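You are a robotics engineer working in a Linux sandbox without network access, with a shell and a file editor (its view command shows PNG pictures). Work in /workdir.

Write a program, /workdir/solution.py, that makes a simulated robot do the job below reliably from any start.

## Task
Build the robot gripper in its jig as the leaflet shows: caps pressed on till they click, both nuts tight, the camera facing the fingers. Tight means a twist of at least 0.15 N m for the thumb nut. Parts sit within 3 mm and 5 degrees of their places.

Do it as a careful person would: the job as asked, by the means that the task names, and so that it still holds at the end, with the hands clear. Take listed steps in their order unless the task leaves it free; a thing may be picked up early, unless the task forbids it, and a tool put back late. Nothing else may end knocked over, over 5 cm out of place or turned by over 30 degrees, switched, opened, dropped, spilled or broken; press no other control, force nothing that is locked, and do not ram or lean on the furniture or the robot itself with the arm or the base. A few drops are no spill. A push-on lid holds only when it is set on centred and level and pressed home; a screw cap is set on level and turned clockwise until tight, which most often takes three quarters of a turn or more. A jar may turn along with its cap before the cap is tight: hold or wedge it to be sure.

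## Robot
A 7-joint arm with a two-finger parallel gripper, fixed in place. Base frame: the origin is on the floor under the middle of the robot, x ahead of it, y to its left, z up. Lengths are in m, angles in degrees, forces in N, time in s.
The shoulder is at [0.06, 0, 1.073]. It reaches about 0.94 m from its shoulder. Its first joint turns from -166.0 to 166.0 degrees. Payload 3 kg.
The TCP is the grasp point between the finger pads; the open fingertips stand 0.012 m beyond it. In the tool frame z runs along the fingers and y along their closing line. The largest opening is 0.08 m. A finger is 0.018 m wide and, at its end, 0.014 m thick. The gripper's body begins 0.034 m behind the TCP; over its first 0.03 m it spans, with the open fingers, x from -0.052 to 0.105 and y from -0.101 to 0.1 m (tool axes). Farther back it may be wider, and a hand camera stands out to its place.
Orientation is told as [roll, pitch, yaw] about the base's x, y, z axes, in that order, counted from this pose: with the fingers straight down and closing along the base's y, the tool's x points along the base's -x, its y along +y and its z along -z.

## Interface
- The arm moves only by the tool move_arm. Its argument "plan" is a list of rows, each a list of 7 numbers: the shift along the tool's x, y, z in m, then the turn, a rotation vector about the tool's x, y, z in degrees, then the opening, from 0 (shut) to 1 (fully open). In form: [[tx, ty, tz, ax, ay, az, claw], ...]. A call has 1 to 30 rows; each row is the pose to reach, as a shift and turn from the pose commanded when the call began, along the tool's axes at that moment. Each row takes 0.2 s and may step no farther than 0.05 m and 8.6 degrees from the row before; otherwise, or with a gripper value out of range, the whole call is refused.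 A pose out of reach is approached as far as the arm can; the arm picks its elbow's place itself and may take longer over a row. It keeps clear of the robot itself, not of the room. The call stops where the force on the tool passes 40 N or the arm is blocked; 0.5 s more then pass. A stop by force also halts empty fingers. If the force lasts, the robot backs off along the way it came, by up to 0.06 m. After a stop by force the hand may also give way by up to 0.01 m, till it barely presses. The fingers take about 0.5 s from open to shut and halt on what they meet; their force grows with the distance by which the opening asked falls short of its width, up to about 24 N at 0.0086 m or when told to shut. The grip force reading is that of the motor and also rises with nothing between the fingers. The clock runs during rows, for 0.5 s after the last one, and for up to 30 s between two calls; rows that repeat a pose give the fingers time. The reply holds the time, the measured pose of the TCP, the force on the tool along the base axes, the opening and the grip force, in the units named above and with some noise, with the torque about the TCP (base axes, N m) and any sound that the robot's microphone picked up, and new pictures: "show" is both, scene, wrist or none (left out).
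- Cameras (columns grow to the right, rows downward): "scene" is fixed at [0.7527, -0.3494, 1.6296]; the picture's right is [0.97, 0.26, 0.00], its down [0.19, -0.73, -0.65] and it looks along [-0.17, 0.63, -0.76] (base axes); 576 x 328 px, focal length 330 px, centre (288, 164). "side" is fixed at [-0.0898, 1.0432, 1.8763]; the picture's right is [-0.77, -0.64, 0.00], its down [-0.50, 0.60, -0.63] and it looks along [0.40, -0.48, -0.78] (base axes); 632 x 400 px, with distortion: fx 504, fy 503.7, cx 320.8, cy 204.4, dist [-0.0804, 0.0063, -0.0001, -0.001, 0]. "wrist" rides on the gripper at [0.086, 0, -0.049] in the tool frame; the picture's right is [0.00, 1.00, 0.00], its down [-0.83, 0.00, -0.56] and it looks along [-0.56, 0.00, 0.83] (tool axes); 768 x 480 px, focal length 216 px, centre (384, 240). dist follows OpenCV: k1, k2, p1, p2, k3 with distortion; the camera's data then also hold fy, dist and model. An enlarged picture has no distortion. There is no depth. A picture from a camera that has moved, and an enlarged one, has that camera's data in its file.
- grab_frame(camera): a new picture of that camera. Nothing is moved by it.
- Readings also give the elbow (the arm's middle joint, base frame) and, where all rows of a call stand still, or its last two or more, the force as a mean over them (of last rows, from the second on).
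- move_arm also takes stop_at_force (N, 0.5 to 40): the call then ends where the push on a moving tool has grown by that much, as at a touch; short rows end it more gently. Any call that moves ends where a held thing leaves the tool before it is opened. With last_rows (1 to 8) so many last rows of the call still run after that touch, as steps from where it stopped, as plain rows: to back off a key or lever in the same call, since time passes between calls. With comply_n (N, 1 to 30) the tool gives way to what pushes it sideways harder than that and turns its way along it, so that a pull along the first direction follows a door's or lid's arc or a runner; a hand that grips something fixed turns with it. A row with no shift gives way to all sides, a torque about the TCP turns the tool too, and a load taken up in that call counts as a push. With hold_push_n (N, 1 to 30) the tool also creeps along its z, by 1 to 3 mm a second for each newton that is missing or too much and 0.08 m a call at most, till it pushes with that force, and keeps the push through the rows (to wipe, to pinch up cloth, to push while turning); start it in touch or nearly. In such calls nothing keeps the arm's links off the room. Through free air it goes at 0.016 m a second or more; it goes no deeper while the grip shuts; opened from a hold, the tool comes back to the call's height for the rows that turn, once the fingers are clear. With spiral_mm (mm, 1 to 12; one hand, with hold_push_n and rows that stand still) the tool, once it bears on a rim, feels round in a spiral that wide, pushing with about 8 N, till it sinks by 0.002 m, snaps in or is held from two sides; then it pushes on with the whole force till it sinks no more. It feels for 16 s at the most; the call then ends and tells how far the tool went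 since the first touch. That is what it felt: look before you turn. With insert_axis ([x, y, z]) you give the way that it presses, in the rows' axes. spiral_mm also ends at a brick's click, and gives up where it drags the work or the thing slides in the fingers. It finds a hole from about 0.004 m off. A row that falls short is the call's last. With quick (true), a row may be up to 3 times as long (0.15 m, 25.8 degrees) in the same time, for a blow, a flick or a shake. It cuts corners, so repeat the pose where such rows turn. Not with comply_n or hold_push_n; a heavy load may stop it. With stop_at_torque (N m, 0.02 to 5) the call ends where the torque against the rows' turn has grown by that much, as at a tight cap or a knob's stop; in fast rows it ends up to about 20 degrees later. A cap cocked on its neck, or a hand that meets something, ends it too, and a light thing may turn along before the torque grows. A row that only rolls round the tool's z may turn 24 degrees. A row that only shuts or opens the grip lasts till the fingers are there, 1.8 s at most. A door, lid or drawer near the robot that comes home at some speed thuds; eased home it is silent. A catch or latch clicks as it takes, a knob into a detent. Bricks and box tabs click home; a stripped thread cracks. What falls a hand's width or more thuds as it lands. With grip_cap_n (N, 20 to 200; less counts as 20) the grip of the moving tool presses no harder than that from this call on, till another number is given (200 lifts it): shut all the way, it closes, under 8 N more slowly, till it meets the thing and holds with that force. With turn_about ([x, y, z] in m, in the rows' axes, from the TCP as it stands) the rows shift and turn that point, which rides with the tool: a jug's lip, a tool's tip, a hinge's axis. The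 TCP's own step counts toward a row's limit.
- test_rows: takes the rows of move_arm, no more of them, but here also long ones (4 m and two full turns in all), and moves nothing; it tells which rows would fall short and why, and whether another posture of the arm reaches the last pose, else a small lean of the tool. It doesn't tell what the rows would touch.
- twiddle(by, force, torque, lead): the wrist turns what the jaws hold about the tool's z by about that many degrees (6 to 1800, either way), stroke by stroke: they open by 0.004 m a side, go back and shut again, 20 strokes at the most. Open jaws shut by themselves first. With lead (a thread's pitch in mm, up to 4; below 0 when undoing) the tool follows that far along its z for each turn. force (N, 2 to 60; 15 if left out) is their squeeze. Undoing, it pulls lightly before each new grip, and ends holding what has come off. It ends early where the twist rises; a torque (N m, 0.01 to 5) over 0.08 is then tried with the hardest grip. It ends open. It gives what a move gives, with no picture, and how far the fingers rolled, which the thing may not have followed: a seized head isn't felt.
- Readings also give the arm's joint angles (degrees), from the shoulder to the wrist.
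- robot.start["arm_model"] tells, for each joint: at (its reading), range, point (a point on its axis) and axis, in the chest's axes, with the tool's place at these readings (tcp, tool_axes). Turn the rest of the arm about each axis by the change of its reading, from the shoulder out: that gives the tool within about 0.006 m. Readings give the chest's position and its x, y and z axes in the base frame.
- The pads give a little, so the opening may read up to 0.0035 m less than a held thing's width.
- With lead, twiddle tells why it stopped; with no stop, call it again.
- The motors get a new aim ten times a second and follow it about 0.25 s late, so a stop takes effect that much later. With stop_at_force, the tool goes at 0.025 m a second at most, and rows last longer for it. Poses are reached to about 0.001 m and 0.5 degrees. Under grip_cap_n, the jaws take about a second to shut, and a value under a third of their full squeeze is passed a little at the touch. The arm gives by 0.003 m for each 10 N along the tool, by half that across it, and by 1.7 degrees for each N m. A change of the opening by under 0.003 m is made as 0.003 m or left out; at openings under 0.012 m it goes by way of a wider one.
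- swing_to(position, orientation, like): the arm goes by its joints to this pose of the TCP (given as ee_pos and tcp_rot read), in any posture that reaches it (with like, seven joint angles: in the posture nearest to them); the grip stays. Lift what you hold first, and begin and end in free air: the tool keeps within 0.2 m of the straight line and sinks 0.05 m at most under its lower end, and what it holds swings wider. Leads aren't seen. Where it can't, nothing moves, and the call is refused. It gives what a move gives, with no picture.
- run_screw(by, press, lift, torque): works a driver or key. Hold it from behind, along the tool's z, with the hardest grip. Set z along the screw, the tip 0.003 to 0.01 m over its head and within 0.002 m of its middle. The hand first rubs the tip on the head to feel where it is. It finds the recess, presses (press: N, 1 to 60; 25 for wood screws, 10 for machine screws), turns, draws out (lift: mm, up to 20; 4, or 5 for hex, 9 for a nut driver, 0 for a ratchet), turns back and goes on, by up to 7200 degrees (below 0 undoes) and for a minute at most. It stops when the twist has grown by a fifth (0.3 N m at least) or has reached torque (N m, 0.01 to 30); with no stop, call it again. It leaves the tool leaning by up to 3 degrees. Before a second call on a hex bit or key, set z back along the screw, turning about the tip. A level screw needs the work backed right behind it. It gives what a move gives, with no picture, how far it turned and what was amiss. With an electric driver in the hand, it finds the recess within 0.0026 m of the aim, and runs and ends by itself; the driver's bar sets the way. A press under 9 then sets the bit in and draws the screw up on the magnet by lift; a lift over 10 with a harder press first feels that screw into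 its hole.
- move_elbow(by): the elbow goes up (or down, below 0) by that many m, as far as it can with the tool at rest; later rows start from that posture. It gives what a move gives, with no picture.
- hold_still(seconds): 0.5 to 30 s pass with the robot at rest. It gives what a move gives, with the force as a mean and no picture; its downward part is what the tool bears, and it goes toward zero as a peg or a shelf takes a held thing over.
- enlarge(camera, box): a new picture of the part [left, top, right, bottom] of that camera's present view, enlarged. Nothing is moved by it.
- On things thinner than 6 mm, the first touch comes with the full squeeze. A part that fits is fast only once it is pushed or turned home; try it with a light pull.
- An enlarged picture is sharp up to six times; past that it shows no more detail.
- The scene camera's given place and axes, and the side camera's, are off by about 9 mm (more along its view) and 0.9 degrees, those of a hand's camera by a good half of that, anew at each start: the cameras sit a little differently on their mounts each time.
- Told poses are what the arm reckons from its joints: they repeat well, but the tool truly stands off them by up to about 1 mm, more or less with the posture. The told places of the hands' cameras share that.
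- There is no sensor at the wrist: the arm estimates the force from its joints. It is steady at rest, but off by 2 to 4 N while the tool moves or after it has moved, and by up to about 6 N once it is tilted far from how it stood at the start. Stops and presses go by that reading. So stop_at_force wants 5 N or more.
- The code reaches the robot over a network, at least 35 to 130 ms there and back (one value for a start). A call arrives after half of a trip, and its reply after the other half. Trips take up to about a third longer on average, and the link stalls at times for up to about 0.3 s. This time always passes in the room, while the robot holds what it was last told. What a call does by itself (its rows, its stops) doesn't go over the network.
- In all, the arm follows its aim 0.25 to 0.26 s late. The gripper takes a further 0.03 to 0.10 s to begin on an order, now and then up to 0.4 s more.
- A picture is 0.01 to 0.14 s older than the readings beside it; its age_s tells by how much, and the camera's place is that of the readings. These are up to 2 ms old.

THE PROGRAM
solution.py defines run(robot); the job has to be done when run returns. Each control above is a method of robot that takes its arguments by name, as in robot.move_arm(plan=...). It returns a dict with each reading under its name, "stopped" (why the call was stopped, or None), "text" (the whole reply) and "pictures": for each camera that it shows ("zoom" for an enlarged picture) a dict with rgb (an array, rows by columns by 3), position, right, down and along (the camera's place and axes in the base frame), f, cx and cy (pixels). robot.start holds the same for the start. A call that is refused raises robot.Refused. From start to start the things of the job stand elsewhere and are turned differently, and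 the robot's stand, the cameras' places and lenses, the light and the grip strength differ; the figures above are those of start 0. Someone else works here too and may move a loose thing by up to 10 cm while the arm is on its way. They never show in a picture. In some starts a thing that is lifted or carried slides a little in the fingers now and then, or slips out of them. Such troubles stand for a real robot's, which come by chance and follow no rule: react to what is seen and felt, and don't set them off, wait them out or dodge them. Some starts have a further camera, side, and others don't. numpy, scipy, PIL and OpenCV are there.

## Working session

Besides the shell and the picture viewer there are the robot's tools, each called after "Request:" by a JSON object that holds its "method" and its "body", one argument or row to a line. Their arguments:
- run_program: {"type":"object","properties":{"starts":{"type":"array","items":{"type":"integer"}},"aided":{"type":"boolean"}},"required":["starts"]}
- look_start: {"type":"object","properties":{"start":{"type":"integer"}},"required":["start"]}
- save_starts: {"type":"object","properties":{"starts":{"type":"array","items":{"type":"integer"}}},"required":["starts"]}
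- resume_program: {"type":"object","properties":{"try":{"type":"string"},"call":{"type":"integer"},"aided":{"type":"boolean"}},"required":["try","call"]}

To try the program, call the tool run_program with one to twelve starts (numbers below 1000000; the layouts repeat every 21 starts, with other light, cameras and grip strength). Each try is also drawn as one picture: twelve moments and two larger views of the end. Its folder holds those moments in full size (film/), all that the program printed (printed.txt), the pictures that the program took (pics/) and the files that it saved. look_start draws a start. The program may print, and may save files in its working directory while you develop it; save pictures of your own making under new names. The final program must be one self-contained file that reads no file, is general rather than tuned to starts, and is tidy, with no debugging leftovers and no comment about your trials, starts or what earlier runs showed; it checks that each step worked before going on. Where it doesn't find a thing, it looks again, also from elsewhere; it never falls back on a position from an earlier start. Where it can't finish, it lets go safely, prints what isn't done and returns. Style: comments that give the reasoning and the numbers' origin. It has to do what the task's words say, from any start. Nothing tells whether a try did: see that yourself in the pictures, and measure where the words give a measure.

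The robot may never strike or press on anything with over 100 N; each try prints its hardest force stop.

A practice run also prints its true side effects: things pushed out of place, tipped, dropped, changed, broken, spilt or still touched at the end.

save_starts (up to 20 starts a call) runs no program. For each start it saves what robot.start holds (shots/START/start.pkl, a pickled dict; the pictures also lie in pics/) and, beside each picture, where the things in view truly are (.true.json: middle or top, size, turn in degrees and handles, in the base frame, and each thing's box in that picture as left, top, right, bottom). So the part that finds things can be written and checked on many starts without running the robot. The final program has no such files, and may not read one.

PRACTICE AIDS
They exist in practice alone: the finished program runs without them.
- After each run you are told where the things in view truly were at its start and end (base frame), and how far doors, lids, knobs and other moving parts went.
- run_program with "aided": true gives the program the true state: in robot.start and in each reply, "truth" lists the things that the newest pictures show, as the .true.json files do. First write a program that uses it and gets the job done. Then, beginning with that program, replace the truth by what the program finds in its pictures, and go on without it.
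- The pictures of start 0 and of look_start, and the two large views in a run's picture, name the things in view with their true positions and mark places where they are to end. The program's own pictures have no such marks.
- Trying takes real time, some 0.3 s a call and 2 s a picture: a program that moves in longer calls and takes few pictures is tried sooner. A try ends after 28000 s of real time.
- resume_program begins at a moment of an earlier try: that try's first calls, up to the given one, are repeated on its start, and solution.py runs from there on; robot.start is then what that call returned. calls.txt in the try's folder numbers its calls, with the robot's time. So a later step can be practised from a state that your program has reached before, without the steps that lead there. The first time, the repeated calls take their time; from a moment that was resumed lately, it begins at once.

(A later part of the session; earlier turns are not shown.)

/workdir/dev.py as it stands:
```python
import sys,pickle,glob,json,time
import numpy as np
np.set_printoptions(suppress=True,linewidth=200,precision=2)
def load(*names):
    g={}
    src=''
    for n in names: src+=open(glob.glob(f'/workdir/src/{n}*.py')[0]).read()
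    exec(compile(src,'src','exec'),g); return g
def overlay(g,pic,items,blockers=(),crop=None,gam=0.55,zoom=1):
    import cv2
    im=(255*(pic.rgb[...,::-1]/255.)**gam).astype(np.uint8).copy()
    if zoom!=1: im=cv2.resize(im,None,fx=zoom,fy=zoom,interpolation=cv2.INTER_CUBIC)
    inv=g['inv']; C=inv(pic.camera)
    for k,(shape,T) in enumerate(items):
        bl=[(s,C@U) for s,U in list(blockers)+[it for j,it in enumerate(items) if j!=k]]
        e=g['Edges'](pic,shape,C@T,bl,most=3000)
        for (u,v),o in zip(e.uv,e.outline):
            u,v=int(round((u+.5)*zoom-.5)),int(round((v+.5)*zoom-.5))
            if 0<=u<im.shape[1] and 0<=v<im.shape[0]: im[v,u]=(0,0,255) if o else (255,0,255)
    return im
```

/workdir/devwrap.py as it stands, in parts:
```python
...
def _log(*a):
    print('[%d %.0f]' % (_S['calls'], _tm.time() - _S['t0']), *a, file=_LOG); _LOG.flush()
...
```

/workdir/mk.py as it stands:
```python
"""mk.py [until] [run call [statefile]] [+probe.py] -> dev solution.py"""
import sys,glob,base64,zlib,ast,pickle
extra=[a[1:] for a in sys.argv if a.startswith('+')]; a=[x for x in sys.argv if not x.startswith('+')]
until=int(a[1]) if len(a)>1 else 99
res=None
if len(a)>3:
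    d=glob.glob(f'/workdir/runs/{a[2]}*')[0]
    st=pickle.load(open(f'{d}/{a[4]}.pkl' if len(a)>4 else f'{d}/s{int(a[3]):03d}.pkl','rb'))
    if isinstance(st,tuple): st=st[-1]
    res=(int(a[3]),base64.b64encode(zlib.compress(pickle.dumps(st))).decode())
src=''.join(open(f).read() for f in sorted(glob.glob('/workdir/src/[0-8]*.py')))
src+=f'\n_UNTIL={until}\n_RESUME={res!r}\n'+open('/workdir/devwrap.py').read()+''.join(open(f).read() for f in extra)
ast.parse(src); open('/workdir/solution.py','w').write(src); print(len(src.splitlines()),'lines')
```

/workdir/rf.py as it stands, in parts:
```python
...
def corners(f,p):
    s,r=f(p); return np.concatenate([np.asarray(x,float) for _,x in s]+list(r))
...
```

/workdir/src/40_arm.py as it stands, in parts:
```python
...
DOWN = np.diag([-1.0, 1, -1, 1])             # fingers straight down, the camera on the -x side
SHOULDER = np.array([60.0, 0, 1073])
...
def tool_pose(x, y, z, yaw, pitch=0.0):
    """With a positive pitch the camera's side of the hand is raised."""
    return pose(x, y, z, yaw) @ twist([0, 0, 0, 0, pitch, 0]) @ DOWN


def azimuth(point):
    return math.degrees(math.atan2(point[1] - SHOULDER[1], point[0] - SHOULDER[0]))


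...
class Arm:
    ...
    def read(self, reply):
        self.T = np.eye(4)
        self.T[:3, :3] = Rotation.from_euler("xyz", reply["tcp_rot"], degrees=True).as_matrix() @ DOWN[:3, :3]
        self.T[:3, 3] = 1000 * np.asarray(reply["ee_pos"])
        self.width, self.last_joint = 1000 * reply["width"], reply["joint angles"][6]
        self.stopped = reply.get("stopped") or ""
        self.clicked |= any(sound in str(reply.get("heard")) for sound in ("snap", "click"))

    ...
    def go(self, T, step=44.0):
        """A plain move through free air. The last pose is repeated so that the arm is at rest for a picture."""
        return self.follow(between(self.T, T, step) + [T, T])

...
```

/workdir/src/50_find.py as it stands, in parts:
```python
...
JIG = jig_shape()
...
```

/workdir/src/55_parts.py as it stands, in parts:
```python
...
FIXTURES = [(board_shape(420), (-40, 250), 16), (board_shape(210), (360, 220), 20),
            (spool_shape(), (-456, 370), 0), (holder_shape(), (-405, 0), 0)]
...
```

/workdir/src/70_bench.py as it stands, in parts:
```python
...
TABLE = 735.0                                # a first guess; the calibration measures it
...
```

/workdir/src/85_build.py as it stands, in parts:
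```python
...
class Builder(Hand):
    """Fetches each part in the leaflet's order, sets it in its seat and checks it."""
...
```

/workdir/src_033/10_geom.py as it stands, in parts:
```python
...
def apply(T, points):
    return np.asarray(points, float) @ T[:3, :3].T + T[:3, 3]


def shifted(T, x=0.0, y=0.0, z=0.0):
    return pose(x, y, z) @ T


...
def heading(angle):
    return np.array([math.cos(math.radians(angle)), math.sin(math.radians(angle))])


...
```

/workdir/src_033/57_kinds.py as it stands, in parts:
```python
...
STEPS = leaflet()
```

```bash
cd /workdir && for r in "036_start43 385 420" "036_start46 615 640"; do set -- $r; echo == $1; awk -v a=$2 -v b=$3 '{n=substr($1,2)+0; if(n>=a && n<=b) print}' runs/$1*/log.txt | grep -avE 'look f|fit sup|review' | sed -E 's/ F \[[^]]*\]//; s/ +/ /g' | cut -c1-230 | head -42; done
```

```text
== 036_start43
[385 958] move_arm 22 t831 [459.3 211.7 829.7] [ 0. -0.5 72.6] w79.5 g0 J [-112 -16 144 146 24 23 -62] 
[387 962] move_arm 22 t836 [458.9 213. 829.3] [ 0.2 -0.1 -176.9] w79.5 g0 J [-112 -16 144 145 23 24 -172] 
[388 966] < find_pose cap -> (1.00, [ 181.5 -155. 6. -166.3 87.4]) cpu 2.5
[388 966] < inspect cap [ 183.4 -161.1 8. ] -> cap 1.00 [ 181.5 -155. 6. -166.3 87.4] cpu 2.6
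[388 966] < search cap [ 180. -150. 7.] -> cap 1.00 [ 181.5 -155. 6. -166.3 87.4] cpu 2.8
[388 966] < put_down -> None cpu 5.9
[388 966] < next_part cap of the right gear link -> cap 0.92 [219.9 144.3 0. 45. 0. ] cpu 0.0
[388 966] > pick cap 0.92 [219.9 144.3 0. 45. 0. ]
[389 970] move_arm 22 t844 [699.7 402.3 825.3] [-0.3 0. 70. ] w25.9 g0 J [-120 -65 136 68 45 63 -57] 
[390 972] < refit cap 0.92 [219.9 144.3 0. 45. 0. ] . . -> cap 1.00 [219. 144.6 -1.6 45. 0. ] cpu 0.0
[390 972] < confirm cap 0.92 [219.9 144.3 0. 45. 0. ] -> cap 1.00 [219. 144.6 -1.6 45. 0. ] cpu 0.4
[390 972] < pick cap 0.92 [219.9 144.3 0. 45. 0. ] -> False cpu 0.7
[390 973] < drag_plan cap -> None cpu 0.0
[390 973] < next_part cap of the right gear link -> cap 1.00 [ 181.5 -155. 6. -166.3 87.4] cpu 0.2
[390 973] > pick cap 1.00 [ 181.5 -155. 6. -166.3 87.4]
[391 977] move_arm 15 t849 [445.6 177. 820.5] [ 3.9 -29.6 58.6] w22.9 g0 J [-109 -16 136 150 104 28 -128] 
[392 978] < refit cap 1.00 [ 181.5 -155. 6. -166.3 87.4] . . -> cap 1.00 [ 181.2 -153.9 5.9 -166.1 87.8] cpu 0.0
[392 978] < confirm cap 1.00 [ 181.5 -155. 6. -166.3 87.4] -> cap 1.00 [ 181.2 -153.9 5.9 -166.1 87.8] cpu 0.1
[393 980] move_arm 10 t852 [459.8 211.4 778.7] [ 4.5 -29.9 57.8] w22.9 g0 J [-108 -28 139 143 113 35 -128] 
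[394 982] move_arm 9 {'stop_at_force': 6} t854 [459.5 211.7 755.1] [ 4.2 -30.3 57.9] w22.9 g0 J [-108 -34 140 141 118 38 -131] 
[395 983] < refit cap 1.00 [ 181.2 -153.9 5.9 -166.1 87.8] . . -> cap 1.00 [ 181.4 -154.9 6.5 -165.3 88. ] cpu 0.0
[396 984] move_arm 1 t855 [459.5 211.8 755.1] [ 3.7 -30.1 58.2] w14.8 g44 J [-108 -34 140 141 118 37 -132] 
[396 984] OFF [ 0.31 0.16 -0.8 ] width 14.8
[396 984] < close_on cap 1.00 [ 181.4 -154.9 6.5 -165.3 88. ] grasp(hold (0, 0, 6) w16 tool [ 6.3 -11. 7.7 -60. ] lean 58 open 24.0 cost 11.7 turn None) -> True cpu 0.0
[396 984] < pick cap 1.00 [ 181.5 -155. 6. -166.3 87.4] -> True cpu 0.2
[396 984] > put_down
[396 988] < resting_place cap -> ([ 179.7 -150.7 1.1 -54.8 7.7], 20.40, 5.76) cpu 3.6
[397 998] move_arm 22 t864 [455.1 217.5 778.5] [-34.2 26.7 152. ] w14.8 g44 J [ -52 -85 118 150 155 52 -206] 
[398 1000] move_arm 11 t865 [452.7 217.6 776.9] [-25. 38.9 167.6] w14.8 g44 J [ -42 -99 122 151 159 52 -209] {'out of reach, approached as far as the arm can': 'row 4 (row 4: joint 2, 7 at its end (1 is at the shoulder); short by 
[399 1003] move_arm 9 t868 [452.5 218.2 836.8] [-25. 38.9 167.6] w14.8 g44 J [ -41 -95 114 156 150 55 -208] 
[399 1007] < resting_place cap -> ([ 269.7 -150.7 1.1 -54.8 7.7], 20.40, 5.76) cpu 3.6
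[400 1014] move_arm 15 t873 [461.7 216.9 836.8] [-23. 40.5 170.2] w14.8 g44 J [ -41 -99 114 155 150 56 -209] {'out of reach, approached as far as the arm can': 'row 4 (row 4: joint 2, 7 at its end (1 is at the shoulder); short by 
[401 1018] move_arm 9 t875 [461.7 216.6 897.3] [-23. 40.5 170.2] w14.8 g44 J [ -41 -96 104 159 140 59 -209] 
[401 1021] < resting_place cap -> ([ 329.4 -170.6 1.1 -74.8 7.7], 20.40, 5.76) cpu 3.6
[402 1027] move_arm 20 t880 [482.2 204.5 889.2] [-19.3 42.2 170.8] w14.8 g44 J [ -44 -99 105 156 140 58 -208] {'out of reach, approached as far as the arm can': 'row 6 (row 6: joint 2, 7 at its end (1 is at the shoulder); short by
[403 1030] move_arm 9 t883 [482. 204.1 949. ] [-19.3 42.2 170.8] w14.8 g44 J [ -45 -96 94 158 129 61 -208] 
[403 1033] < resting_place cap -> ([ -30.6 -170.6 1.1 -74.8 7.7], 20.40, 5.76) cpu 3.2
[404 1039] move_arm 22 t888 [450.9 236. 921.3] [-16.6 43.6 172. ] w14.8 g44 J [ -37 -89 100 157 128 47 -206] {'out of reach, approached as far as the arm can': "row 7 (row 7: the arm would meet the robot's body; short by 0.014 m a
[405 1040] move_arm 9 t888 [451. 235.9 921.4] [-16.6 43.5 172. ] w14.8 g44 J [ -37 -89 100 157 128 47 -206] {'out of reach, approached as far as the arm can': "row 1 (row 1: the arm would meet the robot's body; short by 0.009 m an
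[405 1044] < resting_place cap -> ([-120.3 -150.7 1.1 -54.8 7.7], 20.40, 5.76) cpu 3.2
[406 1050] move_arm 22 t893 [451. 235.9 921.5] [-16.6 43.5 172. ] w14.8 g44 J [ -37 -89 100 157 128 47 -206] {'out of reach, approached as far as the arm can': "row 4 (row 4: the arm would meet the robot's body; short by 0.015 m a
[407 1051] move_arm 9 t894 [451. 235.9 921.4] [-16.6 43.5 172. ] w14.8 g44 J [ -37 -89 100 157 128 47 -206] {'out of reach, approached as far as the arm can': "row 1 (row 1: the arm would meet the robot's body; short by 0.009 m an
== 036_start46
[615 3115] move_arm 9 t1876 [ 94.3 577.4 778.3] [ 0.9 45. 50.3] w38.3 g0 J [-68 -67 132 78 57 104 3] 
[616 3118] move_arm 10 {'stop_at_force': 6} t1878 [ 93.1 577.9 753.3] [ 1.3 44.9 51. ] w38.3 g0 J [-69 -69 134 76 57 101 3] 
[617 3119] < refit camera 1.00 [-329.7 -136.8 6.7 -174.8 90. ] . . -> camera 1.00 [-329.6 -136.4 7.7 -174.8 90.3] cpu 0.0
[618 3120] move_arm 1 t1879 [ 93.1 577.8 753.2] [ 1.3 44.9 51. ] w29.5 g25 J [-69 -69 134 76 57 101 3] 
[618 3120] OFF [-0.11 -0.57 -0.97] width 29.5
[618 3120] < close_on camera 1.00 [-329.6 -136.4 7.7 -174.8 90.3] grasp(hold (0, 0, 24) w29.9 tool [ 0. 11.1 26.1 -90. ] lean 45 open 37.9 cost 9.0 turn None) -> True cpu 0.0
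[618 3120] < pick camera 1.00 [-328.9 -136.6 6.8 -175. 89.8] -> True cpu 0.2
[618 3120] > put_down
[618 3120] < resting_place camera -> ([-330. -130.3 0. -174.8 0. ], 39.90, 0.00) cpu 0.4
[619 3128] move_arm 22 t1885 [ 74.8 554.9 777. ] [ 0.2 -44.8 49.8] w29.5 g25 J [-50 -49 157 128 61 -28 6] 
[620 3129] HELD camera (0, 0, 24) [-0.26 -0.1 -0.04 0.02 -0.56 0.3 ]
[620 3129] < look_at_held -> . cpu 0.0
[621 3133] move_arm 13 {'stop_at_force': 6} t1888 [ 74.1 554.7 759.9] [ -0.3 -44.5 50.4] w29.5 g25 J [-41 -54 148 131 45 -23 27] 
[622 3133] move_arm 1 t1890 [ 74. 554.9 758.9] [ -0.3 -44.5 50.4] w37.4 g0 J [-41 -55 148 131 45 -23 27] 
[623 3135] move_arm 13 {'stop_at_force': 15} t1893 [ 54. 530.8 790.5] [ -0.3 -44.5 50.4] w37.4 g0 J [-43 -46 155 133 64 -27 6] 
[623 3135] < put_down -> None cpu 0.5
[623 3135] < next_part camera -> camera 1.00 [-330. -130.3 0. -174.8 0. ] cpu 0.0
[623 3135] > pick camera 1.00 [-330. -130.3 0. -174.8 0. ]
[624 3138] move_arm 22 t1898 [ 67.9 546.3 819. ] [-22.5 1.6 142.9] w40.5 g0 J [ -69 -40 165 102 162 -26 -208] {'out of reach, approached as far as the arm can': 'row 18 (row 18: joint 3, 5, 7 at its end (1 is at the shoulder); sho
[625 3139] < refit camera 1.00 [-330. -130.3 0. -174.8 0. ] . . -> camera 1.00 [-330.8 -131.9 -2.2 -175.8 0. ] cpu 0.0
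[625 3139] < confirm camera 1.00 [-330. -130.3 0. -174.8 0. ] -> camera 1.00 [-330.8 -131.9 -2.2 -175.8 0. ] cpu 0.3
[626 3140] move_arm 22 t1899 [ 66.9 545.2 819.1] [-22.7 1.8 143.7] w40.5 g0 J [ -68 -40 165 102 162 -26 -208] {'out of reach, approached as far as the arm can': 'row 3 (row 3: joint 3, 5, 7 at its end (1 is at the shoulder); short
[626 3140] < pick camera 1.00 [-330. -130.3 0. -174.8 0. ] -> False cpu 0.3
[626 3140] < next_part camera -> camera 1.00 [-330.8 -131.9 -2.2 -175.8 0. ] cpu 0.0
[626 3140] > pick camera 1.00 [-330.8 -131.9 -2.2 -175.8 0. ]
[627 3141] move_arm 21 t1901 [ 66.5 544.4 819. ] [-22.7 2.5 144.1] w40.5 g0 J [ -68 -40 164 102 161 -26 -208] {'out of reach, approached as far as the arm can': 'row 3 (row 3: joint 3, 5, 7 at its end (1 is at the shoulder); short
[628 3142] < refit camera 1.00 [-330.8 -131.9 -2.2 -175.8 0. ] . . -> camera 1.00 [-331. -131.9 -1.9 -175.8 0. ] cpu 0.0
[628 3142] < confirm camera 1.00 [-330.8 -131.9 -2.2 -175.8 0. ] -> camera 1.00 [-331. -131.9 -1.9 -175.8 0. ] cpu 0.3
[629 3143] move_arm 22 t1902 [ 67.5 543.7 818.9] [-22.3 -0.5 136.2] w40.5 g0 J [ -68 -40 163 102 164 -27 -202] {'out of reach, approached as far as the arm can': 'row 4 (row 4: joint 3, 5 at its end (1 is at the shoulder); short b
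[629 3143] < pick camera 1.00 [-330.8 -131.9 -2.2 -175.8 0. ] -> False cpu 0.3
[629 3143] < next_part camera -> camera 1.00 [-331. -131.9 -1.9 -175.8 0. ] cpu 0.0
[629 3143] > pick camera 1.00 [-331. -131.9 -1.9 -175.8 0. ]
[630 3144] move_arm 22 t1904 [ 68. 544.1 819.1] [-22.1 0.6 138.6] w40.5 g0 J [ -69 -40 165 101 163 -27 -204] {'out of reach, approached as far as the arm can': 'row 3 (row 3: joint 3, 5 at its end (1 is at the shoulder); short by 
[631 3145] < refit camera 1.00 [-331. -131.9 -1.9 -175.8 0. ] . . -> camera 1.00 [-331.1 -131.9 -2.2 -175.8 0. ] cpu 0.0
[631 3145] < confirm camera 1.00 [-331. -131.9 -1.9 -175.8 0. ] -> camera 1.00 [-331.1 -131.9 -2.2 -175.8 0. ] cpu 0.2
[632 3146] move_arm 22 t1905 [ 68.3 543.1 818.7] [-22.1 2.1 141.5] w40.5 g0 J [ -69 -40 165 102 162 -27 -206] {'out of reach, approached as far as the arm can': 'row 3 (row 3: joint 3, 5, 7 at its end (1 is at the shoulder); short
[632 3146] < pick camera 1.00 [-331. -131.9 -1.9 -175.8 0. ] -> False cpu 0.3
[632 3146] < next_part camera -> camera 1.00 [-331.1 -131.9 -2.2 -175.8 0. ] cpu 0.0
[632 3146] > pick camera 1.00 [-331.1 -131.9 -2.2 -175.8 0. ]
[633 3146] move_arm 21 t1906 [ 67.3 541.9 818. ] [-22.5 3.1 144. ] w40.5 g0 J [ -68 -40 164 102 161 -27 -207] {'out of reach, approached as far as the arm can': 'row 3 (row 3: joint 3, 5, 7 at its end (1 is at the shoulder); short
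[634 3147] < refit camera 1.00 [-331.1 -131.9 -2.2 -175.8 0. ] . . -> camera 1.00 [-330.9 -131.9 -1.9 -175.7 0. ] cpu 0.0
[634 3147] < confirm camera 1.00 [-331.1 -131.9 -2.2 -175.8 0. ] -> camera 1.00 [-330.9 -131.9 -1.9 -175.7 0. ] cpu 0.2
```

```bash
cd /workdir && grep -l test_rows runs/*/calls.txt | head -3; grep -l swing_to runs/*/calls.txt | head; for f in runs/0[23]*/log.txt; do n=$(grep -ac 'out of reach' $f); [ $n -gt 0 ] && echo $f $n $(grep -a 'out of reach' $f | head -1 | sed -E 's/.*J (\[[^]]*\]).*row [0-9]+: /\1 /' | cut -c1-90); done; grep -n "FIXTURES" -A6 src/20_shapes.py | head -30; sed -n 630,640p runs/036_start46*/calls.txt | cut -c1-100
```

```text
runs/005_start0/calls.txt
runs/022_start4/log.txt 1 [-56 -81 95 125 84 82 119] joint 7 at its end (1 is at the shoulder); short by 0.001 m
runs/026_start0/log.txt 18 [ 21 74 29 26 -23 69 -21] the arm is stretched; short by 0.022 m and 1.0 degrees)'}
runs/026_start1/log.txt 14 [ 51 73 29 25 -27 85 38] the arm is stretched; short by 0.013 m and 0.0 degrees)'}
runs/026_start3/log.txt 15 [ 47 72 28 25 -26 85 15] the arm is stretched; short by 0.018 m and 0.0 degrees)'}
runs/026_start4/log.txt 16 [-111 -73 140 24 38 88 -68] the arm is stretched; short by 0.006 m and 0.0 degree
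runs/027_start8/log.txt 1 [-164 -62 90 81 55 97 -66] joint 1 at its end (1 is at the shoulder); short by 0
runs/028_start5/log.txt 27 [ 4 58 8 27 -10 109 -29] the arm is stretched; short by 0.021 m and 5.0 degrees)'}
runs/031_start24/log.txt 1 [ 16 65 25 29 -24 69 -150] the arm is stretched; short by 0.015 m and 0.0 degree
runs/031_start30/log.txt 5 [ 30 -85 -31 174 -30 92 32] the arm would meet the robot's body; short by 0.012 m and 2.
runs/033_start29/log.txt 4 [ -74 99 68 150 -139 71 119] joint 2, 7 at its end (1 is at the shoulder); short b
runs/034_start37/log.txt 1 [ 57 86 55 24 -60 124 -6] the arm is stretched; short by 0.005 m and 0.0 degrees)'}
runs/036_start43/log.txt 16 [ -42 -99 122 151 159 52 -209] joint 2, 7 at its end (1 is at the shoulder); short b
runs/036_start46/log.txt 28 [-122 -88 119 24 26 109 -54] the arm is stretched; short by 0.01 m and 0.0 degrees
runs/036_start48/log.txt 1 [ 34 -85 -30 174 -29 92 32] the arm would meet the robot's body; short by 0.014 m and 3.
runs/036_start49/log.txt 1 [ 45 -85 -30 174 -28 92 30] the arm would meet the robot's body; short by 0.012 m and 2.
runs/036_start50/log.txt 14 [-164 -61 93 77 54 97 -60] joint 1 at its end (1 is at the shoulder); short by 0
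runs/036_start51/log.txt 5 [-164 -99 91 48 90 78 -131] joint 1, 2 at its end (1 is at the shoulder); short b
630 1903.6 s move_arm
631 1903.6 s enlarge
632 1905.1 s move_arm
633 1906.3 s move_arm
634 1906.4 s enlarge
635 1908.0 s move_arm
636 1909.3 s move_arm
637 1909.3 s enlarge
638 1911.0 s move_arm
639 1912.4 s move_arm
640 1912.5 s enlarge
```

```bash
cd /workdir && for r in 036_start49 031_start30 033_start29; do echo == $r; grep -a -B2 -A2 -m1 'out of reach' runs/$r*/log.txt | sed -E 's/ F \[[^]]*\]//; s/ +/ /g' | cut -c1-200; done; grep -n "FIXTURES =" -B22 -A6 src/*.py | cut -c1-170; python - <<'E'
import pickle,glob,numpy as np
for f in sorted(glob.glob('shots/*/start.pkl'),key=lambda f:int(f.split('/')[1]))[:21]:
    s=pickle.load(open(f,'rb')); print(f.split('/')[1],np.round(s['ee_pos'],2),np.round(s['joint angles']).astype(int), np.round(s['chest position'],2))
E
```

```text
== 036_start49
[17 47] move_arm 9 t36 [ 717. -229.2 1035.3] [ 0.2 7.8 -19.3] w79.9 g0 J [ -9 35 -14 73 8 81 -4] 
[18 48] look f=216
[19 55] move_arm 22 t41 [ 241.3 37. 1036.5] [-0.1 2.1 11.6] w79.9 g0 J [ 45 -85 -30 174 -28 92 30] {'out of reach, approached as far as the arm can': "row 14 (row 14: the arm would meet the robot's bo
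[20 57] look f=216
[21 61] move_arm 13 t45 [389.9 464.4 870.6] [ 0. 0.3 -24.1] w79.9 g0 J [ 90 25 -35 122 24 39 63] 
== 031_start30
[17 89] move_arm 9 t42 [ 627.1 -409.7 1037.2] [ -0.2 7.8 -35.8] w79.9 g0 J [-26 36 -15 72 8 82 -4] 
[18 90] look f=216
[19 103] move_arm 22 t48 [ 246.4 -17. 1034.2] [-0.4 1.9 -4.7] w79.9 g0 J [ 30 -85 -31 174 -30 92 32] {'out of reach, approached as far as the arm can': "row 14 (row 14: the arm would meet the robot's 
[20 104] look f=216
[21 115] move_arm 11 t52 [526.6 178.7 870.5] [ 0.1 0.1 -58. ] w79.9 g0 J [ 66 16 -43 137 21 33 64] 
== 033_start29
[316 14] < resting_place blue finger -> ([-254. -116.6 6.5 140.9 54. ], 16.00, 8.98) cpu 4.3
[317 29] move_arm 22 t808 [500.5 210.1 774.3] [ 5.5 -20.1 6.2] w9.6 g41 J [ -43 50 56 136 -110 32 94] 
[318 33] move_arm 18 t810 [471.2 208.5 780.3] [ 25.5 -15.1 -38.7] w9.6 g41 J [ -74 99 68 150 -139 71 119] {'out of reach, approached as far as the arm can': 'row 8 (row 8: joint 2, 7 at its end (1 is 
[319 37] move_arm 9 t812 [470.8 208.3 839.7] [ 25.5 -15.1 -38.7] w9.6 g41 J [ -74 96 77 153 -129 74 118] 
[319 41] < resting_place blue finger -> ([ 283.8 -149.3 6.5 100.9 54. ], 16.00, 8.98) cpu 4.0
src/55_parts.py-1-# The parts' ranges of hue once the table is taken as white. Gleaming brass overexposes and so turns greenish.
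src/55_parts.py-2-HUES = {"red": (-15, 12.5), "orange": (12.5, 33), "yellow": (33, 85), "green": (110, 146), "teal": (169, 203),
src/55_parts.py-3-        "blue": (203, 237)}
src/55_parts.py-4-TELLING = ["black", *HUES]
src/55_parts.py-5-CHANCE = np.random.default_rng(0)
src/55_parts.py-6-BENCH = rect(-600, 600, -200, 500)           # the table top in the jig's axes
src/55_parts.py:7:FIXTURES = [(board_shape(420), (-40, 250), 16), (board_shape(210), (360, 220), 20),
src/55_parts.py-8-            (spool_shape(), (-456, 370), 0), (holder_shape(), (-405, 0), 0)]
src/55_parts.py-9-
src/55_parts.py-10-
src/55_parts.py-11-def find_fixture(pictures, shape, near, swing):
src/55_parts.py-12-    """A fixture's pose within 0.1 m and `swing` degrees of `near`, or None: the strongest outlines, then a fit."""
src/55_parts.py-13-    shifts = level(np.stack(np.meshgrid(*[np.arange(-100, 101, 4.0)] * 2), -1).reshape(-1, 2), 0)
0 [0.02 0.4  1.02] [ 60 -26  36 149  19  54  82] [-0.    0.    1.07]
1 [0.4  0.28 1.  ] [ 39 -14   1 145   0  49  40] [ 0.   -0.    1.07]
2 [0.22 0.48 1.09] [ 70  -8   1 125   0  63  71] [0.   0.   1.07]
3 [0.07 0.45 1.02] [ 65 -15  24 142   8  52  83] [0.   0.   1.07]
4 [0.47 0.12 1.04] [ 16 -18   1 144   0  55  16] [-0.   -0.    1.07]
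5 [0.23 0.31 1.02] [ 60 -32   1 157   0  54  60] [0.   0.   1.07]
6 [0.42 0.27 1.03] [ 37 -14   0 140   0  54  37] [0.   0.   1.07]
7 [0.42 0.23 1.04] [ 32 -20   0 144   0  56  32] [0.   0.   1.07]
8 [ 0.44 -0.17  1.05] [ -6 -23 -17 144  -7  58 -18] [ 0.   -0.    1.07]
9 [0.44 0.31 1.04] [ 39  -7   0 132   0  55  39] [ 0.   -0.    1.07]
10 [0.55 0.05 1.05] [  6  -9   0 132   0  57   6] [ 0.   -0.    1.07]
11 [0.39 0.24 1.02] [ 35 -20   0 148   0  51  36] [0.   0.   1.07]
12 [0.03 0.55 1.  ] [ 93   4   0 123   0  52  93] [ 0.   -0.    1.07]
13 [0.43 0.08 1.08] [ 11 -31   1 148   0  63  12] [ 0.   -0.    1.07]
14 [0.44 0.05 1.1 ] [  6 -30   1 144   1  66   7] [0.   0.   1.07]
15 [0.48 0.08 1.08] [ 10 -21   1 140   0  61  11] [-0.   -0.    1.07]
16 [0.11 0.38 1.03] [ 77 -26   5 152   3  54  80] [ 0.   -0.    1.07]
17 [ 0.43 -0.02  1.1 ] [ -2 -33  -1 147  -1  66  -3] [0.   0.   1.07]
18 [0.52 0.21 1.03] [ 25  -6   0 131   0  55  25] [-0.   -0.    1.07]
19 [-0.    0.52  1.05] [ 80  -3  17 125   1  57  96] [ 0.   -0.    1.07]
```

```bash
cd /workdir && cat > probes/swing.py <<'E'

# ---- practice probe: swing_to from a contorted posture
def _probe(s):
    arm, r = s.arm, s.arm.robot
    def swing(T, like):
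        rot = Rotation.from_matrix(T[:3, :3] @ DOWN[:3, :3].T).as_euler('xyz', degrees=True)
        try: arm.read(r.swing_to(position=[float(v) for v in T[:3, 3] / 1000], orientation=[float(v) for v in rot], like=like)); return True
        except r.Refused as e: _log('REFUSED', str(e)[:400]); return False
    arm.go(shifted(arm.T, z=TABLE + 300 - arm.T[2, 3]), 15)
    az = azimuth(arm.T[:3, 3])
    home = tool_pose(*(SHOULDER[:2] + 500 * heading(az)), TABLE + 300, az + 45)
    swing(home, [az, 0, 0, 125, 0, 55, -45])
    swing(home, [az, 0, 0, 125, 0, 55, -45])
    far = tool_pose(*(SHOULDER[:2] + 650 * heading(az)), TABLE + 300, az + 45)
    arm.go(far)
    swing(far, [az - 170, -30, 160, 90, 0, 75, -45])
    swing(far, [az, 0, 0, 125, 0, 55, -45])
    _log(r.test_rows(plan=[[0, 0, 0.1, 0, 0, 0, 1], [0.5, 0, 0.1, 0, 0, 0, 1], [0.5, 0.5, 0.1, 0, 0, 0, 1]]) if 0 else r._r.test_rows(plan=[[0, 0, 0.1, 0, 0, 0, 1], [-0.5, 0, 0.1, 0, 0, 0, 1]]))
Builder.build = _probe
E
ls runs/036_start46*/ | grep -E 'p6[23]'; python mk.py 99 036_start46 631 p631 +probes/swing.py; python - <<'E'
from dev import *
for s,_,_ in FIXTURES: print(s.corners.min(0),s.corners.max(0))
print(JIG.corners.max(0), max(apply(st.seat,st.kind.shape.corners)[:,2].max() for st in STEPS))
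E
```

```text
p620.pkl
p625.pkl
p628.pkl
p631.pkl
p634.pkl
p637.pkl
2268 linesTraceback (most recent call last):
  File "<stdin>", line 2, in <module>
NameError: name 'FIXTURES' is not defined
```

Request:
{"method": "resume_program", "body": {
  "try": "036_start46",
  "call": 631
}}

```text
start 46: the program ran to its end; ended at 1925 s after 8 calls; force stops 0; side effects: none; picture: runs/037_start46/film.png
truly, at the start (base frame, m): gripper frame middle [0.27, 0.575, 0.764], turned -167.0 degrees; servo middle [0.038, 0.758, 0.76], turned -79.0 degrees; pinion middle [0.4, 0.666, 0.744], turned 48.0 degrees; gear link middle [-0.03, 0.665, 0.748], turned 68.0 degrees; guide link middle [0.038, 0.574, 0.748], turned 162.0 degrees; finger middle [0.283, 0.796, 0.743], turned 168.0 degrees; finger pad middle [0.69, 0.413, 0.745], turned 20.0 degrees; gear link middle [0.289, 0.309, 0.748], turned -68.0 degrees; guide link middle [0.602, 0.355, 0.748], turned -13.0 degrees; finger middle [0.782, 0.164, 0.743], turned 73.0 degrees; finger pad middle [0.355, 0.246, 0.745], turned 58.0 degrees; cover middle [0.495, 0.22, 0.745], turned -180.0 degrees; wrist camera middle [0.097, 0.623, 0.753], turned 152.0 degrees; pin cap middle [0.689, 0.193, 0.741], turned 10.0 degrees; pin cap middle [0.785, 0.306, 0.741], turned 174.0 degrees; pin cap middle [0.487, 0.367, 0.741], turned -46.0 degrees
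truly, at the end (base frame, m): gripper frame middle [0.393, 0.408, 0.796], turned -45.0 degrees; servo middle [0.391, 0.394, 0.774], turned -45.0 degrees; pinion middle [0.398, 0.387, 0.798], turned -45.0 degrees; gear link middle [0.396, 0.454, 0.802], turned 85.0 degrees; guide link middle [0.426, 0.479, 0.802], turned 85.0 degrees; finger middle [0.438, 0.513, 0.807], turned -44.0 degrees; finger pad middle [0.513, 0.492, 0.812], turned -45.0 degrees; gear link middle [0.44, 0.41, 0.802], turned 5.0 degrees; guide link middle [0.465, 0.44, 0.802], turned 5.0 degrees; finger middle [0.499, 0.453, 0.807], turned -45.0 degrees; finger pad middle [0.477, 0.527, 0.812], turned 136.0 degrees; cover middle [0.408, 0.422, 0.819], turned -45.0 degrees; wrist camera middle [0.078, 0.561, 0.753], turned 139.0 degrees; pin cap middle [0.398, 0.488, 0.815], turned 48.0 degrees; pin cap middle [0.428, 0.506, 0.815], turned -161.0 degrees; pin cap middle [0.492, 0.443, 0.815], turned 113.0 degrees
Not done: camera
built 18 calls 638 real 2867 s cpu 2 rss 159
```

```bash
cd /workdir; cut -c1-700 runs/037_start46/log.txt; head -20 dev.py; grep -n "def board_shape" -A22 src/20_shapes.py
```

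```text
[632 2855]     move_arm 17  t1906 [ 68.2 542.6 889.8] [-22.8   0.4 138.7] F [ 0.5  0.6 -0.1] w40.5 g0 J [ -69  -32  165  103  162  -33 -206]  {'out of reach, approached as far as the arm can': 'row 6 (row 6: joint 3, 5, 6, 7 at its end (1 is at the shoulder); short by 0.015 m and 1.0 degrees)'}
[633 2858]     swing_to 0 {'position': [0.06755534812078585, 0.4999429134559002, 1.035], 'orientation': [0.0, 0.0, 134.13418792879028], 'like': [89.13418792879028, 0, 0, 125, 0, 55, -45]} t1911 [  67.9  499.9 1034.9] [  0.2   0.  134.2] F [-0.6  0.6  0.4] w40.5 g0 J [ 82  -6   6 131   1  55 -46]  
[633 2858]       TEXT clock: 1910.9 | ee_pos: [0.0679, 0.4999, 1.0349] | tcp_rot: [0.2, 0.0, 134.2] | wrist_force: [-0.6, 0.6, 0.4] | moment: [-0.2, 0.02, 0.05] | width: 0.0405 | finger_force: 0.1 | joint angles: [82.4, -5.7, 6.5, 130.8, 1.0, 55.0, -45.9] | elbow: [0.0569, 0.0509, 1.396] | chest position: [0.0001, -0.0001, 1.073] | chest axes: [[1.0, 0.0, 0.0], [0.0, 1.0, 0.0], [0.0, 0.0, 1.0]]
[634 2859]     swing_to 0 {'position': [0.06755534812078585, 0.4999429134559002, 1.035], 'orientation': [0.0, 0.0, 134.13418792879028], 'like': [89.13418792879028, 0, 0, 125, 0, 55, -45]} t1912 [  67.8  499.9 1035. ] [  0.2   0.  134.2] F [-0.4  0.7  0.3] w40.5 g0 J [ 82  -6   6 131   1  55 -46]  
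[634 2859]       TEXT clock: 1911.7 | ee_pos: [0.0678, 0.4999, 1.035] | tcp_rot: [0.2, 0.0, 134.2] | wrist_force: [-0.4, 0.7, 0.3] | moment: [-0.22, 0.03, 0.06] | width: 0.0405 | finger_force: 0.0 | joint angles: [82.4, -5.7, 6.5, 130.8, 1.0, 55.0, -45.9] | elbow: [0.0569, 0.0509, 1.396] | chest position: [0.0001, -0.0001, 1.073] | chest axes: [[1.0, 0.0, 0.0], [0.0, 1.0, 0.0], [0.0, 0.0, 1.0]]
[635 2860]     move_arm 6  t1914 [  69.7  649.8 1035.1] [ -0.2   0.1 134.2] F [-0.5 -1.  -0.6] w40.5 g0 J [ 87  19   2  98  -1  63 -44]  
[636 2863]     swing_to 0 {'position': [0.0698219525570216, 0.6499257874926703, 1.035], 'orientation': [0.0, 0.0, 134.13418792879028], 'like': [-80.86581207120972, -30, 160, 90, 0, 75, -45]} t1918 [  69.9  650.1 1035.1] [  0.    0.2 134.2] F [-0.3 -1.   0.4] w40.5 g0 J [-59 -24 143  97  15  64 -55]  
[636 2863]       TEXT clock: 1918.4 | ee_pos: [0.0699, 0.6501, 1.0351] | tcp_rot: [0.0, 0.2, 134.2] | wrist_force: [-0.3, -1.0, 0.4] | moment: [0.08, -0.09, 0.16] | width: 0.0405 | finger_force: 0.1 | joint angles: [-59.0, -23.5, 143.0, 97.3, 15.3, 64.5, -54.6] | elbow: [0.0058, 0.185, 1.3359] | chest position: [0.0001, -0.0, 1.073] | chest axes: [[1.0, 0.0, 0.0], [0.0, 1.0, -0.0001], [0.0, 0.0001, 1.0]]
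[637 2865]     swing_to 0 {'position': [0.0698219525570216, 0.6499257874926703, 1.035], 'orientation': [0.0, 0.0, 134.13418792879028], 'like': [89.13418792879028, 0, 0, 125, 0, 55, -45]} t1923 [  69.5  650.3 1034.9] [  0.1   0.  134.1] F [ 0.  -1.5  1. ] w40.5 g0 J [ 87  20   3  98  -1  63 -44]  
[637 2865]       TEXT clock: 1923.3 | ee_pos: [0.0695, 0.6503, 1.0349] | tcp_rot: [0.1, 0.0, 134.1] | wrist_force: [0.0, -1.5, 1.0] | moment: [0.08, -0.01, 0.23] | width: 0.0405 | finger_force: 0.0 | joint angles: [86.8, 19.5, 2.7, 97.6, -0.9, 63.0, -44.4] | elbow: [0.0662, 0.183, 1.3429] | chest position: [0.0001, -0.0001, 1.073] | chest axes: [[1.0, 0.0, 0.0], [0.0, 1.0, 0.0], [0.0, 0.0, 1.0]]
[637 2866] {'stopped': None, 'text': 'would fall short: row 2 (row 2: the arm is stretched; short by 0.3 m and 0.0 degrees; no clear posture reaches the last pose from here)', 'would fall short': 'row 2 (row 2: the arm is stretched; short by 0.3 m and 0.0 degrees; no clear posture reaches the last pose from here)', 'pictures': {}}
[637 2866] > withdraw
[638 2867]     move_arm 4  t1925 [  69.6  649.9 1055. ] [  0.1   0.  134.1] F [-0.7  0.  -0.6] w40.5 g0 J [ 86  18   3  96  -1  66 -44]  
[638 2867] < withdraw -> None cpu 0.0
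import sys,pickle,glob,json,time
import numpy as np
np.set_printoptions(suppress=True,linewidth=200,precision=2)
def load(*names):
    g={}
    src=''
    for n in names: src+=open(glob.glob(f'/workdir/src/{n}*.py')[0]).read()
    exec(compile(src,'src','exec'),g); return g
def overlay(g,pic,items,blockers=(),crop=None,gam=0.55,zoom=1):
    import cv2
    im=(255*(pic.rgb[...,::-1]/255.)**gam).astype(np.uint8).copy()
    if zoom!=1: im=cv2.resize(im,None,fx=zoom,fy=zoom,interpolation=cv2.INTER_CUBIC)
    inv=g['inv']; C=inv(pic.camera)
    for k,(shape,T) in enumerate(items):
        bl=[(s,C@U) for s,U in list(blockers)+[it for j,it in enumerate(items) if j!=k]]
        e=g['Edges'](pic,shape,C@T,bl,most=3000)
        for (u,v),o in zip(e.uv,e.outline):
            u,v=int(round((u+.5)*zoom-.5)),int(round((v+.5)*zoom-.5))
            if 0<=u<im.shape[1] and 0<=v<im.shape[0]: im[v,u]=(0,0,255) if o else (255,0,255)
    return im
129:def board_shape(width):
130-    """A sheet 297 mm high (A3 or A4) that leans back by 30 degrees; the origin is under its lower edge."""
131-    cuts = [*range(0, 162, 9), *range(162, 298, 27)]     # a relief takes each strip to be as high as its top
132-    strips = [box(-width / 2, width / 2, 0, 2, low, high) for low, high in zip(cuts, cuts[1:])]
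133-    return Shape([("white", apply(twist([0, 0, 6, -30, 0, 0]), strip)) for strip in strips])
134-
135-
136-def spool_shape():
137-    return Shape([("black", rod(0, 0, 100, z, z + 4)) for z in (0, 64, 128)] + [("white", rod(0, 0, 90, 4, 128))])
138-
139-
140-@functools.lru_cache(maxsize=64)
141-def jaws_shape(width):
142-    """The robot's own fingers at this opening and the body behind them, in the tool's axes."""
143-    tip = [np.r_[level(rect(-8.75, 8.75, 0, 8.15), -5.45), level(rect(-5.75, 5.75, 0, 10.9), 12)],
144-           np.r_[level(rect(-9.85, 9.85, 8.15, 14.2), -5.45), level(rect(-5.8, 5.8, 10.9, 14.95), 12)],
145-           np.r_[level(rect(-9.85, 9.85, 8.15, 14.2), -5.45), level(rect(-10.15, 10.15, 19.2, 27.9), -26)]]
146-    return Shape([(colour, (points + (0, width / 2, 0)) * (1, side, 1))
147-                  for side in (-1, 1) for colour, points in zip(("black", "grey", "grey"), tip)]
148-                 + [("grey", box(-20, 20, -100, 100, -60, -34.3))])
149-
150-
```

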